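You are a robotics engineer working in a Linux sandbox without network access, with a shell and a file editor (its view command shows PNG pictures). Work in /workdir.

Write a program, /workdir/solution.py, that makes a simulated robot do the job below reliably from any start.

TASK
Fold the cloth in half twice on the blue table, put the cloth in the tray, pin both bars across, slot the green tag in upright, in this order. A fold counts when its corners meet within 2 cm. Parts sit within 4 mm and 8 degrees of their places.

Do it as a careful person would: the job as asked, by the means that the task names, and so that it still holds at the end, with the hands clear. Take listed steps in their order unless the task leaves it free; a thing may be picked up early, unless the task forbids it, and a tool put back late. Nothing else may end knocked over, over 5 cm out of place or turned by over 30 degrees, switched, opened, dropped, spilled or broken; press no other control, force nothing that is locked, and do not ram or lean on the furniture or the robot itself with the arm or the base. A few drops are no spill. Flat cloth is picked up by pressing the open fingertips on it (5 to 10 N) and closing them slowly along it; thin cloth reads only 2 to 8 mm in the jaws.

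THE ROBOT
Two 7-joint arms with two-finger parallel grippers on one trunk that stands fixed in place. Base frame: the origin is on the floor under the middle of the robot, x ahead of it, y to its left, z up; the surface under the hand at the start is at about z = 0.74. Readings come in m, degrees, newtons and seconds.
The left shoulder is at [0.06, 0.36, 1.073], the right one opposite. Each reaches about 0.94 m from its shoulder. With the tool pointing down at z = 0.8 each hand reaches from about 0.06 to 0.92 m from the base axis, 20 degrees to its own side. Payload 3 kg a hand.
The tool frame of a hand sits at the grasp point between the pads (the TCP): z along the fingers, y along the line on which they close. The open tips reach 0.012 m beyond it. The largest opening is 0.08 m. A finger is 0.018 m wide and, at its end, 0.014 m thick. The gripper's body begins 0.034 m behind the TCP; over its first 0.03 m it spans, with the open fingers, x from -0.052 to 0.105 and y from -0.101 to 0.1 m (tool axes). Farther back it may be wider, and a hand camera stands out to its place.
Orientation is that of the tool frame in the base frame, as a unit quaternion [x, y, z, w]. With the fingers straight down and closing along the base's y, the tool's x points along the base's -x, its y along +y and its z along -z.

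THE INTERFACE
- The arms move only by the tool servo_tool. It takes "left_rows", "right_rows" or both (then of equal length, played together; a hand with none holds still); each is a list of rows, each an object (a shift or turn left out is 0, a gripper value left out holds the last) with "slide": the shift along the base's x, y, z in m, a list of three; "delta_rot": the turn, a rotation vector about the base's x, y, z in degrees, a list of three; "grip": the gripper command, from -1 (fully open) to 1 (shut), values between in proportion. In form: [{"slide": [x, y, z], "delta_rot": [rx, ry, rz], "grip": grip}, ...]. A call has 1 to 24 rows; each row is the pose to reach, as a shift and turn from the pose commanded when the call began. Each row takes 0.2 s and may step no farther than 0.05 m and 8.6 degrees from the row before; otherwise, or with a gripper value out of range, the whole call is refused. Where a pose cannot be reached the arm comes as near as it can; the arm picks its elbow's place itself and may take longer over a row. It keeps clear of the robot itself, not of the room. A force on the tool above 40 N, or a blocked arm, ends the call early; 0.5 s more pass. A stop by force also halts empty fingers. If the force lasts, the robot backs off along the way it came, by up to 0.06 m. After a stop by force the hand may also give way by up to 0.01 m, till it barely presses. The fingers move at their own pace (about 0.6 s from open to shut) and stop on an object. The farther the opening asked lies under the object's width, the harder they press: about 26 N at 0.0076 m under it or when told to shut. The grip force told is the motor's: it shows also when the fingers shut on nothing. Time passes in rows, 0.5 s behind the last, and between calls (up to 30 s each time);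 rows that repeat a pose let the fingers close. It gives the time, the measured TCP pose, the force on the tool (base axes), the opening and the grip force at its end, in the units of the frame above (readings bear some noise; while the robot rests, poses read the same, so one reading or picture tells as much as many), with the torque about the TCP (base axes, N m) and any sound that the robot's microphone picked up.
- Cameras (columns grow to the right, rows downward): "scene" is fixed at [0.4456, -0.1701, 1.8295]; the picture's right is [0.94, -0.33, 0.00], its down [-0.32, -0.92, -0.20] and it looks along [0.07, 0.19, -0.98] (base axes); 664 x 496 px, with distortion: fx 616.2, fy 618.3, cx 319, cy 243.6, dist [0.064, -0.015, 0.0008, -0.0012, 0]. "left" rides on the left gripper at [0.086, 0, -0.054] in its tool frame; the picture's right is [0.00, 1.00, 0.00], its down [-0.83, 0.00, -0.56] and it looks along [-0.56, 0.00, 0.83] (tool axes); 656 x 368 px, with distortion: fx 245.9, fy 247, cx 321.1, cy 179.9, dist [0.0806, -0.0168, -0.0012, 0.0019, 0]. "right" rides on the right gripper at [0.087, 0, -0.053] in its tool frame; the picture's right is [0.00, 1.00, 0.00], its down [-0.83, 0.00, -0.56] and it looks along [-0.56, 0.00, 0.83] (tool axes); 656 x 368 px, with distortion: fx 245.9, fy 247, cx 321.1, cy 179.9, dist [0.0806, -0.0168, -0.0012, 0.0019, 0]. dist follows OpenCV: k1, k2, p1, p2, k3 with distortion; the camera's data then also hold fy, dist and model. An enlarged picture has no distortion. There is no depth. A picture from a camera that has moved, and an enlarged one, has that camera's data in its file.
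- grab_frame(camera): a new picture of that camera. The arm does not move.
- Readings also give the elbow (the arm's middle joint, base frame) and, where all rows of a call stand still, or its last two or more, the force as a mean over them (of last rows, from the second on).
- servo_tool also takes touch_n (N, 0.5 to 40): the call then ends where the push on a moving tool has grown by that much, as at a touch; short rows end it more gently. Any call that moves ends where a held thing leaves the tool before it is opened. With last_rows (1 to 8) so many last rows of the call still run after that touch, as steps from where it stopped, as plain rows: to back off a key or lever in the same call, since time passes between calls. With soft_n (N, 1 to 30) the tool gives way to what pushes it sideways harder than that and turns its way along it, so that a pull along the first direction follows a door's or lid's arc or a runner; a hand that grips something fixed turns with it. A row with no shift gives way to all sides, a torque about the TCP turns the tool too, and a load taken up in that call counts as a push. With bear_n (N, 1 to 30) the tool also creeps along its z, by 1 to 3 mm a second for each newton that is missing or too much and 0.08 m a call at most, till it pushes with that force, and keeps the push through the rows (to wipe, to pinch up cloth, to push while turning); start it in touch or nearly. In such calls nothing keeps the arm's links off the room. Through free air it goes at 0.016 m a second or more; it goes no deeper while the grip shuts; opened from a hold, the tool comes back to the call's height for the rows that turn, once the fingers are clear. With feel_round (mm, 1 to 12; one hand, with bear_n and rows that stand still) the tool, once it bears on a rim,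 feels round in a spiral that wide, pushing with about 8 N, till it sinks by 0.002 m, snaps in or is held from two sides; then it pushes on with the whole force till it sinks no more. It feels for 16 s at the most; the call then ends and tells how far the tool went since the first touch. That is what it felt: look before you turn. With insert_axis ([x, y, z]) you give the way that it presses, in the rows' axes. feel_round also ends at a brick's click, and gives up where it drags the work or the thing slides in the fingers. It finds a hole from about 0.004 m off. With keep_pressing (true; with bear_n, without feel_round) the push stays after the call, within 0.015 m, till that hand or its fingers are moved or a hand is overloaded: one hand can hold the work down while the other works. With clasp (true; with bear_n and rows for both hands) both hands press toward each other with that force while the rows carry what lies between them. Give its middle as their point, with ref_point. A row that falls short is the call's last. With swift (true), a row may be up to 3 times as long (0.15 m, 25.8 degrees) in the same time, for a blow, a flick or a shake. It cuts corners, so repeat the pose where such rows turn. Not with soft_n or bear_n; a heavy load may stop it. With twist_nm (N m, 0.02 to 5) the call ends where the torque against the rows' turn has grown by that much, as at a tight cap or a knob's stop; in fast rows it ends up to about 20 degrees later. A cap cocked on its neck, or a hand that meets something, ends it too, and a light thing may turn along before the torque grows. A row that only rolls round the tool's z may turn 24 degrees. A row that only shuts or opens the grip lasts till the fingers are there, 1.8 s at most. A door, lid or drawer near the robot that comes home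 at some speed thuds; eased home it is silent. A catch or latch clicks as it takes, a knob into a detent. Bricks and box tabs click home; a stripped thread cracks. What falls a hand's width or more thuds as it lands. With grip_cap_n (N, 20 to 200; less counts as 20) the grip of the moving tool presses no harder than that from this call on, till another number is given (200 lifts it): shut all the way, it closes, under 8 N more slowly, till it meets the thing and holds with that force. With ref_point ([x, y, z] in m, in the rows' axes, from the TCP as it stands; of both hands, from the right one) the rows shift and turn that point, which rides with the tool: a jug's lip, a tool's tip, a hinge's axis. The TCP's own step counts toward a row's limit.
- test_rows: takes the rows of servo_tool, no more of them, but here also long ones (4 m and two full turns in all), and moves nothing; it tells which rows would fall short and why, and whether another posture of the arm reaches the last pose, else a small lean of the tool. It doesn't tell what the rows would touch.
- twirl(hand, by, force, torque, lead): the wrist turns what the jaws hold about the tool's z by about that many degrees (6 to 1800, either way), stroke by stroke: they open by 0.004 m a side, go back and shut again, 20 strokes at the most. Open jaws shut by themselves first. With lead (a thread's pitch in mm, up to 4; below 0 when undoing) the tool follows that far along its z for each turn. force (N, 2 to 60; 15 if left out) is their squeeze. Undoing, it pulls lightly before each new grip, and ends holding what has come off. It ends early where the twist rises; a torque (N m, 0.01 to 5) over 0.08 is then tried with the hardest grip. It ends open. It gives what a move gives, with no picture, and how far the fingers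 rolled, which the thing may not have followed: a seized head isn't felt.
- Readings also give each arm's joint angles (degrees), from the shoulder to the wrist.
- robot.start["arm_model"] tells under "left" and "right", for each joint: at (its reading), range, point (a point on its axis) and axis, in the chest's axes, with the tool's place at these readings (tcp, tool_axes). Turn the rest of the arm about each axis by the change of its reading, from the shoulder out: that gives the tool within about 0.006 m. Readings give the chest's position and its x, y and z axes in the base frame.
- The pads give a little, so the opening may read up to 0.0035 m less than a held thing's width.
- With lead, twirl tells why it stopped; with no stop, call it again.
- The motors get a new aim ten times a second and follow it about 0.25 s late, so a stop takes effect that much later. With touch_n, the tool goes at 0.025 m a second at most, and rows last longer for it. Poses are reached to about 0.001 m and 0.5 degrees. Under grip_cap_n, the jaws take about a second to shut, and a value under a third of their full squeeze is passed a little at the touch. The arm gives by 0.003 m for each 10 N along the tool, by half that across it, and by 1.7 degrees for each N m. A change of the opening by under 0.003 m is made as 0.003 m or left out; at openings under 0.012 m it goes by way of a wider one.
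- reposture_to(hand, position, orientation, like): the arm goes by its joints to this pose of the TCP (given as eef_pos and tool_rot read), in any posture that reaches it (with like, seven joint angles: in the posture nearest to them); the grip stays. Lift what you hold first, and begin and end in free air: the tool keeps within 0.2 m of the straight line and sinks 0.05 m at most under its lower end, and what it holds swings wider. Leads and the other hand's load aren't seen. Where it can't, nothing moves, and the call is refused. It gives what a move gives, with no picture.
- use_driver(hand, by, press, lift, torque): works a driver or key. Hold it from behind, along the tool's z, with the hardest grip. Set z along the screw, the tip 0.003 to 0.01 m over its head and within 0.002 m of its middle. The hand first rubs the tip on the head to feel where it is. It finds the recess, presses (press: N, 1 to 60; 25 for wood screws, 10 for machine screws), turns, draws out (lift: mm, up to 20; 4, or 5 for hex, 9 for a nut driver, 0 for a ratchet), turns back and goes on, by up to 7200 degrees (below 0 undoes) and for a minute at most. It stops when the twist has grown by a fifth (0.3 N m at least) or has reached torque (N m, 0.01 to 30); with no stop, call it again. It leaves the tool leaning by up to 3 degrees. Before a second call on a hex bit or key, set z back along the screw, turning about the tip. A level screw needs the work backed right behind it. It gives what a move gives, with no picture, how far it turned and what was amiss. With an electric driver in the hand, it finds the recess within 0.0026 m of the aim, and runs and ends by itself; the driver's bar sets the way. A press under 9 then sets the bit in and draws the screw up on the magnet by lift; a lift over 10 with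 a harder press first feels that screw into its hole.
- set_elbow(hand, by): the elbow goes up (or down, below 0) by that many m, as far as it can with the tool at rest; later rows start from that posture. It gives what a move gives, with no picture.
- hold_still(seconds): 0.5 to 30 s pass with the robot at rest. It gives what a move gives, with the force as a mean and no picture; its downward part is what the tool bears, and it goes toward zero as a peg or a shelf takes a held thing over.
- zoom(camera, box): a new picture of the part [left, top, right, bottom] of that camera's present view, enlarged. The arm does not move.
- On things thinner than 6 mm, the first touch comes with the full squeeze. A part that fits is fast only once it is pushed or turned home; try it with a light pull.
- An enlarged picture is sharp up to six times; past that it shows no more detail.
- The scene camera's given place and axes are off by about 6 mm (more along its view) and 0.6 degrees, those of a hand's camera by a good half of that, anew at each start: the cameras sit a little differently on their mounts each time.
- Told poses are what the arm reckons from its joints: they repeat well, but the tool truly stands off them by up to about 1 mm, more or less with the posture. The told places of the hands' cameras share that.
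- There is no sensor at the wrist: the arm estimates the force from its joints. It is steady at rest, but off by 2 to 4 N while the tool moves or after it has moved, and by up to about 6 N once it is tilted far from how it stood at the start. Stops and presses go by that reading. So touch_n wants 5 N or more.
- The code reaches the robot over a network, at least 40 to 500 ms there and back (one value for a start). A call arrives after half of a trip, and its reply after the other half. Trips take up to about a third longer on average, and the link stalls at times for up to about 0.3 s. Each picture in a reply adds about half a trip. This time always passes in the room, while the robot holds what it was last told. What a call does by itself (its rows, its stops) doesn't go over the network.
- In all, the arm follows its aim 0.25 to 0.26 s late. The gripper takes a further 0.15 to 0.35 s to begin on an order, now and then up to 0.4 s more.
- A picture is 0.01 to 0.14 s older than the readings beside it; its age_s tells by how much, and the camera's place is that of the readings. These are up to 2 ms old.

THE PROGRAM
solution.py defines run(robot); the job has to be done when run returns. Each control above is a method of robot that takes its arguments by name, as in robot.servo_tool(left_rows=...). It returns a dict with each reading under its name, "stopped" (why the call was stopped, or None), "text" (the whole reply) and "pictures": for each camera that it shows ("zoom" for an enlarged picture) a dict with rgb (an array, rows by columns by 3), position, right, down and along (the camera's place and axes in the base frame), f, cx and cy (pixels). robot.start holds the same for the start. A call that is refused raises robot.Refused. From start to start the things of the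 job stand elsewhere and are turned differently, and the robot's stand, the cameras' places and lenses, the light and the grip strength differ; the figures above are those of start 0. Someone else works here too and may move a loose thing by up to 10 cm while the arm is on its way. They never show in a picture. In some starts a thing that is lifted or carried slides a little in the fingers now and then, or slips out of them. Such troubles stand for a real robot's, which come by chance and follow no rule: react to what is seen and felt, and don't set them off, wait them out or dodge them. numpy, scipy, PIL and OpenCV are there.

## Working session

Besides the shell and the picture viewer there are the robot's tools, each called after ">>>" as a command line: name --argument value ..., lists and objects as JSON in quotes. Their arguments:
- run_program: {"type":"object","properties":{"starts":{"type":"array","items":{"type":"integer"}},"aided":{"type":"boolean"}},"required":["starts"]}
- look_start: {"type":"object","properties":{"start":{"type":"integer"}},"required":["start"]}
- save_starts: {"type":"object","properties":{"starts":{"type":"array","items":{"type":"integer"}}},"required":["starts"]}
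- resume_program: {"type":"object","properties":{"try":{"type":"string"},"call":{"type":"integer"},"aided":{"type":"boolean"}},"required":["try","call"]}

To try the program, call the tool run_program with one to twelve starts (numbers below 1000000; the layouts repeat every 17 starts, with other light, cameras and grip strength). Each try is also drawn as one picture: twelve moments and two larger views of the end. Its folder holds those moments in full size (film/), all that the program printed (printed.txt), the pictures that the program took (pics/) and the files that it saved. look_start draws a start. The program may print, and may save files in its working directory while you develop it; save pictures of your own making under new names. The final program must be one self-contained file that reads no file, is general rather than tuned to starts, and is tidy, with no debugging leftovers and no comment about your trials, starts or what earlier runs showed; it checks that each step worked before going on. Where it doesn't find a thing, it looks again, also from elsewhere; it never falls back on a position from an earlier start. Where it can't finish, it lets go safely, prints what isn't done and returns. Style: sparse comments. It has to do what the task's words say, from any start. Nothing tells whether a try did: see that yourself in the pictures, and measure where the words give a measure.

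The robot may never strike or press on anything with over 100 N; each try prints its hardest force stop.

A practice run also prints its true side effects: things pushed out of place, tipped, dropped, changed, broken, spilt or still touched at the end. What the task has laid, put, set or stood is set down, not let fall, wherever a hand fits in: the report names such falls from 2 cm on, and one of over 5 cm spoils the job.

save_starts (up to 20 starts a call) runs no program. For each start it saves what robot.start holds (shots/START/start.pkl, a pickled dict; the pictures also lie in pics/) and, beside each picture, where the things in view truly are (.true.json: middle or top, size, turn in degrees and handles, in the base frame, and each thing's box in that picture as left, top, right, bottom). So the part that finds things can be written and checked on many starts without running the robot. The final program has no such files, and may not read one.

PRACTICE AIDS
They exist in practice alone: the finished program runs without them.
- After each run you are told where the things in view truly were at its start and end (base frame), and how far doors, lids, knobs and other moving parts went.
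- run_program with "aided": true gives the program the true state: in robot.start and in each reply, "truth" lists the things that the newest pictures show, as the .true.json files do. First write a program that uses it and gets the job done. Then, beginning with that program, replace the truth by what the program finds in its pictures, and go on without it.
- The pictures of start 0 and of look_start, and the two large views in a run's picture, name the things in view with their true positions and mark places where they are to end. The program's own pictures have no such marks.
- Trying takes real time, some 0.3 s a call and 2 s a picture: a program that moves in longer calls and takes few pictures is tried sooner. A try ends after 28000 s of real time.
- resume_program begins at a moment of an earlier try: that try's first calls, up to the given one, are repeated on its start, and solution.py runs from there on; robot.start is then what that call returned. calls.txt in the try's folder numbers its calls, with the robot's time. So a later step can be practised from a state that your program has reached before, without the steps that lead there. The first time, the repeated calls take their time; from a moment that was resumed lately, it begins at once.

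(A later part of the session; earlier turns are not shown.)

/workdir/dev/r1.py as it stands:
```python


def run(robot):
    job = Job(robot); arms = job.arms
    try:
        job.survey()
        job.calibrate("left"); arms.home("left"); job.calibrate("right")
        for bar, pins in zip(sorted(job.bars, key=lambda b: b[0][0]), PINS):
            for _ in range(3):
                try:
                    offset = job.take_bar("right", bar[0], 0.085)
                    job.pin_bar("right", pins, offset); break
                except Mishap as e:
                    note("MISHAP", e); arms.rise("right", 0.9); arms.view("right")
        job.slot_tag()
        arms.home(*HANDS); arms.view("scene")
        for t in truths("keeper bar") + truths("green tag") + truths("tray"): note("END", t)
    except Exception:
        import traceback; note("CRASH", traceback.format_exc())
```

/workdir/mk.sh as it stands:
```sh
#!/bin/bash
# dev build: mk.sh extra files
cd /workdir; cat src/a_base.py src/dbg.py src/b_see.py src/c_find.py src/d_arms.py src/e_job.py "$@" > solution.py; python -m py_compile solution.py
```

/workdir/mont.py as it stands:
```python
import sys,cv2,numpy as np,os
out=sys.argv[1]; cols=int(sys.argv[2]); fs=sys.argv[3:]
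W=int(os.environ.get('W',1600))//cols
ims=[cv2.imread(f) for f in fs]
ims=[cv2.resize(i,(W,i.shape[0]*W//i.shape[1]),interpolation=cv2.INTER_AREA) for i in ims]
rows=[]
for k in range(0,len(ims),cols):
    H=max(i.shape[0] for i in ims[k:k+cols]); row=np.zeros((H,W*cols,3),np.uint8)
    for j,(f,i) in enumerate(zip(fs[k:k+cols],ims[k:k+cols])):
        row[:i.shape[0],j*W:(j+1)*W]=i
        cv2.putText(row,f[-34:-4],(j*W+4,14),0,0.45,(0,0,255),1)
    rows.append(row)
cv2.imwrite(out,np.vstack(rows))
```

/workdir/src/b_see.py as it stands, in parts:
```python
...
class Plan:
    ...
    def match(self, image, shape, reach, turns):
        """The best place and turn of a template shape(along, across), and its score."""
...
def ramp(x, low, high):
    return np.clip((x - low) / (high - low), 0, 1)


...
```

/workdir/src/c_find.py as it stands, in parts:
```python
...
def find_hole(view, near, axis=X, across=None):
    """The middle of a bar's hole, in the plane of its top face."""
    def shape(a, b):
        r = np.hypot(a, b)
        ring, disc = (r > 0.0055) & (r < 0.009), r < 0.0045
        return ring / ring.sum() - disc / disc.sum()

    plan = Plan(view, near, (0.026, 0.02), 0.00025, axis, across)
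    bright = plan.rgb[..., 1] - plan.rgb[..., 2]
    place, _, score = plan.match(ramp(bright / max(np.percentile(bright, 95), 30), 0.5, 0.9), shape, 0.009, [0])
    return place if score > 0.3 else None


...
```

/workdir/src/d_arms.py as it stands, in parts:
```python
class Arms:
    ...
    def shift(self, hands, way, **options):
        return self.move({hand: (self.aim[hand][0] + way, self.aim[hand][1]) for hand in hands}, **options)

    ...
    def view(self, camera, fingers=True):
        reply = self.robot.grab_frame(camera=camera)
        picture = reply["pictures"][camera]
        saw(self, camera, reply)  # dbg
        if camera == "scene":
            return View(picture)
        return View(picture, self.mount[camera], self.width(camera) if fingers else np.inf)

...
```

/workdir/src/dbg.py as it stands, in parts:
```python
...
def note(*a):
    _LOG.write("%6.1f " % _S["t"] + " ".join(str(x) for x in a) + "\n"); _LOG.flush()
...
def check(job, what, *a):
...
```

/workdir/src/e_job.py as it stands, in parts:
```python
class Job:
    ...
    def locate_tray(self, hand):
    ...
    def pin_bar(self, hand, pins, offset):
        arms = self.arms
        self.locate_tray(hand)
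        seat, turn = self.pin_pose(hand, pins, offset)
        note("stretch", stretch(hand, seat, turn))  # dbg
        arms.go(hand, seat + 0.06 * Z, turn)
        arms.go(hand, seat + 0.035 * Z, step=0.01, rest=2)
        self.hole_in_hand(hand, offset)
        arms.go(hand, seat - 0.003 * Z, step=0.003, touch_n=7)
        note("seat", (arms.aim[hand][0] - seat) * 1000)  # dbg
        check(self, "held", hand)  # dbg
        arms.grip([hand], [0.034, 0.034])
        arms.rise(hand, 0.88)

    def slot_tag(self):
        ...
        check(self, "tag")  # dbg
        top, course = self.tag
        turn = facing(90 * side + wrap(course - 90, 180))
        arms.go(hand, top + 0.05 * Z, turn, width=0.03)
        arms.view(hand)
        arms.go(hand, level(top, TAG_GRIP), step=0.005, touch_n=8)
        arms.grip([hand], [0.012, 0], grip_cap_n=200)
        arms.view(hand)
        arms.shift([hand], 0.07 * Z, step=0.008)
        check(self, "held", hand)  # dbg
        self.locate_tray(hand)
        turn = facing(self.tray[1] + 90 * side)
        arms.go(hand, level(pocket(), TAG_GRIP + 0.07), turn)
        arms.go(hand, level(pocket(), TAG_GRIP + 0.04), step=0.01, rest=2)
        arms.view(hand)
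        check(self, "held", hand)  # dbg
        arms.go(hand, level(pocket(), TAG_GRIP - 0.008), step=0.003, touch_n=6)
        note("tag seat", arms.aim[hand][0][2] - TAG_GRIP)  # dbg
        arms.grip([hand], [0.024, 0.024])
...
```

>>> run_program --starts '[2,11]' --aided true

```text
start 2: the program ran to its end; ended at 180 s after 91 calls; force stops 0; side effects: none; picture: runs/063_start2/film.png
truly, at the start (base frame, m): cloth middle [0.58, -0.229, 0.741], its own corners [[0.445, -0.042, 0.741], [0.446, -0.402, 0.742], [0.706, -0.411, 0.741], [0.705, -0.051, 0.741]], 100% lying open; blue table top [0.699, 0.215, 0.74], turned -90.0 degrees; tray top [0.595, 0.115, 0.744], turned -90.0 degrees; keeper bar middle [0.741, -0.248, 0.748], turned -88.0 degrees; keeper bar middle [0.829, -0.295, 0.748], turned 100.0 degrees; green tag middle [0.755, -0.07, 0.78], turned -90.0 degrees; brown mailer front wall middle [0.477, 0.61, 0.741], turned to 0.0 degrees (shut 90.0, open 0.0); brown mailer right front ear middle [0.478, 0.482, 0.741], turned to -0.0 degrees (shut 90.0, open 0.0); brown mailer middle [0.57, 0.61, 0.741], turned -90.0 degrees; brown mailer left front ear middle [0.478, 0.739, 0.741], turned to -0.0 degrees (shut 90.0, open 0.0); brown mailer right outer wall middle [0.57, 0.478, 0.741], turned to 0.0 degrees (shut 90.0, open 0.0); brown mailer right wall top middle [0.57, 0.445, 0.741], turned to 0.0 degrees (shut 90.0, open 0.0); brown mailer left outer wall middle [0.57, 0.743, 0.741], turned to 0.0 degrees (shut 90.0, open 0.0); brown mailer right inner wall middle [0.57, 0.414, 0.741], turned to 0.0 degrees (shut 90.0, open 0.0); brown mailer back wall middle [0.663, 0.61, 0.741], turned to -0.0 degrees (shut 90.0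, open 0.0); brown mailer left wall top middle [0.57, 0.775, 0.741], turned to 0.0 degrees (shut 90.0, open 0.0)
truly, at the end (base frame, m): cloth middle [0.58, -0.229, 0.741], its own corners [[0.445, -0.042, 0.741], [0.446, -0.402, 0.742], [0.706, -0.411, 0.741], [0.705, -0.051, 0.741]], 100% lying open; blue table top [0.699, 0.215, 0.74], turned -90.0 degrees; tray top [0.595, 0.115, 0.744], turned -90.0 degrees; keeper bar middle [0.546, 0.115, 0.783], turned -90.0 degrees; keeper bar middle [0.645, 0.115, 0.783], turned 90.0 degrees; green tag middle [0.46, 0.114, 0.779], turned -90.0 degrees; binding roll middle [0.51, 0.315, 0.756], turned 90.0 degrees; swatch pad middle [0.65, 0.315, 0.752], turned -180.0 degrees; blue t-shirt middle [0.514, -0.844, 0.786], its own corners (two of the hem, then the upper outer ends) [[0.612, -0.886, 0.742], [0.581, -0.868, 0.741], [0.611, -0.804, 0.77], [0.61, -0.818, 0.744]], the middle of its top edge [0.455, -0.823, 0.819], 13% lying open
truly, parts that move: brown mailer front wall turns from 90 (shut) to 0 (open) degrees: 0 at the start, 0 to 0 on the way, 0 at the end; brown mailer right front ear turns from 90 (shut) to 0 (open) degrees: -0 at the start, -0 to -0 on the way, -0 at the end; brown mailer left front ear turns from 90 (shut) to 0 (open) degrees: -0 at the start, -0 to -0 on the way, -0 at the end; brown mailer right outer wall turns from 90 (shut) to 0 (open) degrees: 0 at the start, 0 to 0 on the way, 0 at the end; brown mailer right wall top turns from 90 (shut) to 0 (open) degrees: 0 at the start, 0 to 0 on the way, 0 at the end; brown mailer left outer wall turns from 90 (shut) to 0 (open) degrees: 0 at the start, 0 to 0 on the way, 0 at the end; brown mailer right inner wall turns from 90 (shut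) to 0 (open) degrees: 0 at the start, 0 to 0 on the way, 0 at the end; brown mailer back wall turns from 90 (shut) to 0 (open) degrees: -0 at the start, -0 to -0 on the way, -0 at the end

start 11: the program ran to its end; ended at 137 s after 80 calls; force stops 0; side effects: none; picture: runs/063_start11/film.png
truly, at the start (base frame, m): cloth middle [0.546, -0.108, 0.741], its own corners [[0.408, 0.076, 0.741], [0.415, -0.284, 0.742], [0.675, -0.287, 0.741], [0.668, 0.072, 0.741]], 100% lying open; blue table top [0.699, 0.365, 0.74], turned -90.0 degrees; tray top [0.595, 0.265, 0.744], turned -90.0 degrees; keeper bar middle [0.747, -0.086, 0.748], turned -95.0 degrees; keeper bar middle [0.883, -0.171, 0.748], turned 90.0 degrees; green tag middle [0.755, 0.08, 0.78], turned -90.0 degrees; tray middle [0.589, 0.265, 0.767], turned -90.0 degrees; leaflet middle [0.893, 0.375, 0.873], turned -90.0 degrees; red tag middle [0.815, 0.08, 0.78], turned -90.0 degrees; swatch pad middle [0.65, 0.465, 0.752], turned -180.0 degrees; binding roll middle [0.51, 0.465, 0.756], turned 90.0 degrees
truly, at the end (base frame, m): cloth middle [0.546, -0.108, 0.741], its own corners [[0.408, 0.076, 0.741], [0.415, -0.284, 0.742], [0.675, -0.287, 0.741], [0.668, 0.072, 0.741]], 100% lying open; blue table top [0.699, 0.365, 0.74], turned -90.0 degrees; tray top [0.595, 0.265, 0.744], turned -90.0 degrees; keeper bar middle [0.546, 0.265, 0.783], turned -90.0 degrees; keeper bar middle [0.646, 0.266, 0.783], turned 90.0 degrees; green tag middle [0.459, 0.264, 0.779], turned -90.0 degrees; binding roll middle [0.51, 0.465, 0.756], turned 90.0 degrees; brown mailer right front ear middle [0.478, 0.632, 0.741], turned to -0.0 degrees (shut 90.0, open 0.0);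 blue t-shirt middle [0.514, -0.694, 0.786], its own corners (two of the hem, then the upper outer ends) [[0.612, -0.737, 0.742], [0.58, -0.718, 0.741], [0.611, -0.655, 0.77], [0.609, -0.668, 0.744]], the middle of its top edge [0.455, -0.673, 0.819], 13% lying open; brown mailer right inner wall middle [0.57, 0.563, 0.741], turned to 0.0 degrees (shut 90.0, open 0.0); brown mailer right wall top middle [0.57, 0.595, 0.741], turned to 0.0 degrees (shut 90.0, open 0.0); brown mailer right outer wall middle [0.57, 0.627, 0.741], turned to 0.0 degrees (shut 90.0, open 0.0); swatch pad middle [0.65, 0.465, 0.752], turned -180.0 degrees; tray middle [0.589, 0.265, 0.767], turned -90.0 degrees
truly, parts that move: brown mailer right front ear turns from 90 (shut) to 0 (open) degrees: -0 at the start, -0 to -0 on the way, -0 at the end; brown mailer right inner wall turns from 90 (shut) to 0 (open) degrees: 0 at the start, 0 to 0 on the way, 0 at the end; brown mailer right wall top turns from 90 (shut) to 0 (open) degrees: 0 at the start, 0 to 0 on the way, 0 at the end; brown mailer right outer wall turns from 90 (shut) to 0 (open) degrees: 0 at the start, 0 to 0 on the way, 0 at the end; brown mailer right back ear turns from 90 (shut) to 0 (open) degrees: 0 at the start, 0 to 0 on the way, 0 at the end; brown mailer front wall turns from 90 (shut) to 0 (open) degrees: 0 at the start, 0 to 0 on the way, 0 at the end
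```

```bash
cd /workdir; for d in runs/063_*; do echo $d; grep -vE "^ *[0-9.]+ +(mv|pic|survey|END|bar) " $d/log.txt | cut -c1-150; grep STOP $d/log.txt | cut -c1-150; done
```

```text
runs/063_start11
   3.2 tray 0.72 [-0.11 -0.04  0.16 -0.08]
   3.2 ERR tray [-7.1 -7. ] 0.16
   3.2 ERR tag [-11.7 -12.2] 0.0
   3.2 ERR corner [-16. -16.]
  18.1 mount left [ 0.22  0.01 -0.37] [ 0.95  2.28 -6.61] 0.296
  36.0 mount right [-0.14 -0.24 -0.26] [-3.78  2.14 -0.56] 0.317
  39.9 ERR bar [1.9 0.8] 0.1
  39.9 lean 0.0 0.6231365834312605
  44.0 hole [0.04 0.5  0.  ]
  48.6 in hand [-0.75 -1.   -0.  ]
  48.6 HELD keeper bar [82.7  0.5 -6.6] yaw 0.8 tilt 0 [0.74, 0.756]
  51.7 in hand [ 0.25 -0.75 -0.  ]
  51.7 HELD keeper bar [83.   0.5 -5.5] yaw 0.9 tilt 0 [0.846, 0.862]
  55.9 tray 0.64 [-0.18  0.69 -0.23  0.28]
  55.9 ERR tray [0.7 1.6] -0.23
  55.9 stretch 0.6293618313689597
  59.8 in hand None
  59.8 HELD keeper bar [83.1 -0.1 -6.5] yaw 0.2 tilt 0 [0.81, 0.826]
  63.3 seat [ 0.  0. -3.]
  63.3 HELD keeper bar [82.8  0.9 28.4] yaw 0.2 tilt 0 [0.81, 0.826]
  69.9 ERR bar [2.8 1.4] -0.6
  69.9 lean 17.000000000000004 0.6992445079701951
  74.1 hole [-0.74  0.51  0.  ]
  78.3 in hand None
  78.3 HELD keeper bar [ 98.5  -1.1 -14.1] yaw 1.5 tilt 0 [0.74, 0.756]
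  81.4 in hand None
  81.4 HELD keeper bar [ 98.1  -2.3 -16.5] yaw 0.5 tilt 1 [0.833, 0.854]
  86.5 tray 0.69 [ 0.27 -0.21 -0.01  0.14]
  86.5 ERR tray [1.  1.4] -0.01
  86.5 stretch 0.6906883385293938
  90.4 in hand None
  90.4 HELD keeper bar [ 98.5   2.4 -17.3] yaw 1.2 tilt 16 [0.794, 0.821]
  93.2 seat [-0.36 -0.13 13.4 ]
  93.2 HELD keeper bar [98.7  1.8  4.1] yaw 1.1 tilt 16 [0.794, 0.821]
 105.7 ERR tag [-0.1 -1.2] 0.5
 117.4 HELD green tag [ -2.1   0.7 -93. ] yaw -0.6 tilt 0 [0.745, 0.815]
 120.7 tray 0.65 [ 0.34 -1.13 -0.01  0.62]
 120.7 ERR tray [-0.7 -1.7] -0.01
 125.0 HELD green tag [ -2.    0.  -23.3] yaw -0.4 tilt 0 [0.785, 0.855]
 129.1 tag seat -0.0006999999999999229
  93.2   mv r [645.6 166.3 802.9] w22.0 F[0.6, 0.3, -1.6] STOP stopped in row 9 (right hand): the force on the tool changed by as much as was a
 129.1   mv l [459.2 262.7 802.3] w3.6 F[-0.6, -0.8, -0.3] STOP stopped in row 16 (left hand): the force on the tool changed by as much as was a
runs/063_start2
   2.7 tray 0.63 [-0.02 -0.12 -0.02 -0.4 ]
   2.7 ERR tray [-9.  -5.1] -0.02
   2.7 ERR tag [-12.7   4.8] 0.0
   2.7 ERR corner [-19. -13.]
  18.8 mount left [-0.22  0.05  0.09] [ 1.25  3.58 -1.13] 0.168
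  41.0 mount right [ 0.16 -0.28 -0.17] [-5.24  0.79 -3.01] 0.17
  44.9 ERR bar [0.8 0.6] 0.5
  44.9 lean 0.0 0.6088748628083369
  49.5 hole [-0.24 -0.26  0.  ]
  55.2 in hand [ 0.25  0.   -0.  ]
  55.2 HELD keeper bar [84.6  0.2 -6.7] yaw -0.6 tilt 0 [0.74, 0.756]
  59.3 in hand [ 1.   -0.25 -0.  ]
  59.3 HELD keeper bar [85.   0.4 -6.6] yaw -0.6 tilt 0 [0.845, 0.861]
  64.4 tray 0.56 [ 0.1  -0.51  0.1   0.06]
  64.4 ERR tray [1.1 0.4] 0.1
  64.4 stretch 0.5289599057335125
  69.0 in hand None
  69.0 HELD keeper bar [ 84.    0.2 -12.6] yaw 0.0 tilt 4 [0.797, 0.828]
  73.4 seat [-0.13 -0.29  0.8 ]
  73.4 HELD keeper bar [84.  -0.1 21.7] yaw -0.2 tilt 4 [0.797, 0.828]
  80.4 ERR bar [0.6 0.2] 0.2
  80.4 lean 4.999999999999999 0.6978859469703712
  85.4 hole [-0.25 -0.04  0.  ]
  90.8 in hand None
  90.8 HELD keeper bar [99.3  0.1 -8.2] yaw 0.1 tilt 0 [0.74, 0.756]
  93.2 MISHAP stopped in row 4 (right hand): the held thing left the tool; the commanded pose is now the measured one
  99.6 ERR bar [0.6 0.7] 0.1
  99.6 lean 5.000000000000001 0.6986331971280594
 104.3 hole [-0.49 -0.08  0.  ]
 110.2 in hand None
 110.2 HELD keeper bar [98.7  0.7 -8. ] yaw -0.0 tilt 0 [0.74, 0.756]
 114.2 in hand None
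 114.2 HELD keeper bar [99.9  0.4 -6.7] yaw -0.0 tilt 0 [0.844, 0.861]
 119.8 tray 0.61 [-0.27 -0.39  0.32  0.  ]
 119.8 ERR tray [ 0.8 -0. ] 0.32
 119.8 stretch 0.6026312022025396
 125.3 in hand None
 125.3 HELD keeper bar [99.2  0.7 -7.5] yaw 0.5 tilt 4 [0.808, 0.825]
 129.4 seat [-0.58  1.03  2.3 ]
 129.4 HELD keeper bar [98.7  0.3 25.2] yaw 0.7 tilt 4 [0.808, 0.825]
 143.4 ERR tag [0.3 0.8] -0.9
 156.7 HELD green tag [  0.3  -0.1 -92.7] yaw -0.0 tilt 1 [0.745, 0.815]
 160.3 tray 0.64 [0.25 0.32 0.38 0.22]
 160.3 ERR tray [1.1 0.3] 0.38
 165.6 HELD green tag [  0.4   0.2 -22.8] yaw 0.4 tilt 0 [0.785, 0.855]
 170.3 tag seat -0.0009999999999998899
  73.4   mv r [546.1  30.  790.3] w21.7 F[0.6, 0.3, 2.5] STOP stopped in row 13 (right hand): the force on the tool changed by as much as was 
  93.2   mv r [ 846.9 -393.1  785.8] w0.0 F[1.1, 0.0, -0.8] STOP stopped in row 4 (right hand): the held thing left the tool; the commanded pose 
 129.4   mv r [645.8  16.3 791.8] w21.9 F[2.1, 1.5, 2.1] STOP stopped in row 13 (right hand): the force on the tool changed by as much as was 
 170.3   mv r [460.9 113.2 802. ] w3.6 F[0.5, -0.2, 2.7] STOP stopped in row 17 (right hand): the force on the tool changed by as much as was 
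```

```bash
cd /workdir; grep -E "pic|in hand" runs/063_start2/log.txt | grep -B1 "in hand" | grep pic | awk '{print $3}' | tr '\n' ' '; python mont.py view/a.png 4 runs/063_start2/0{09,10,11,12,13,16,21,22,23,24,25,26,27,28,29,30}_*.png
```

```text
010_r 011_r 013_r 016_r 020_r 021_r 023_r 
```

View /workdir/view/a.png

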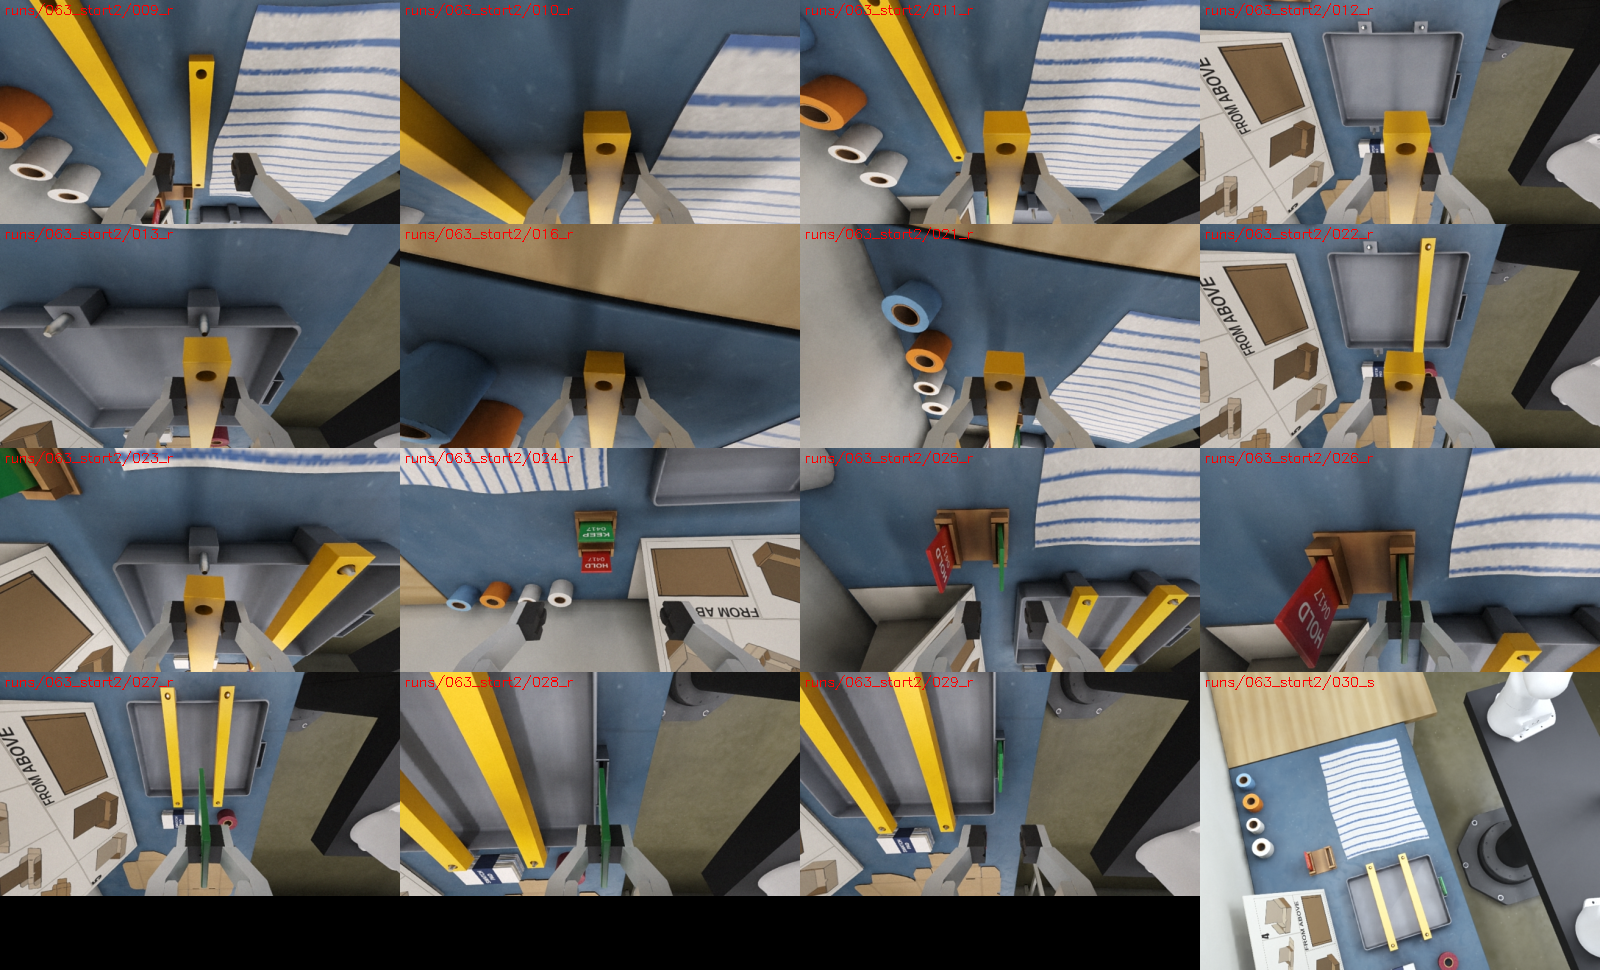

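```bash
cd /workdir; python - <<'E'
s=open('src/c_find.py').read()
s=s.replace('''    bright = plan.rgb[..., 1] - plan.rgb[..., 2]
    place, _, score = plan.match(ramp(bright / max(np.percentile(bright, 95), 30), 0.5, 0.9), shape, 0.009, [0])
    return place if score > 0.3 else None''','''    paint = plan.rgb[..., 0] - 0.5 * plan.rgb[..., 2]
    place, _, score = plan.match(ramp(paint / max(np.percentile(paint, 90), 60), 0.5, 0.8), shape, 0.009, [0])
    note("  hole score", round(score, 2))  # dbg
    return place if score > 0.27 else None''')
open('src/c_find.py','w').write(s)
s=open('src/e_job.py').read()
s=s.replace('''        arms.shift([hand], 0.07 * Z, step=0.008)
''','''        arms.shift([hand], 0.07 * Z, step=0.008)
        arms.view(hand)  # dbg
''').replace('''        self.locate_tray(hand)
        seat''','''        self.locate_tray(hand)
        check(self, "held", hand)  # dbg
        seat''').replace('''        note("seat", (arms.aim[hand][0] - seat) * 1000)  # dbg
''','''        note("seat", (arms.aim[hand][0] - seat) * 1000)  # dbg
        arms.view(hand)  # dbg
''')
open('src/e_job.py','w').write(s)
E
./mk.sh dev/r1.py
```

```text
(no output)
```

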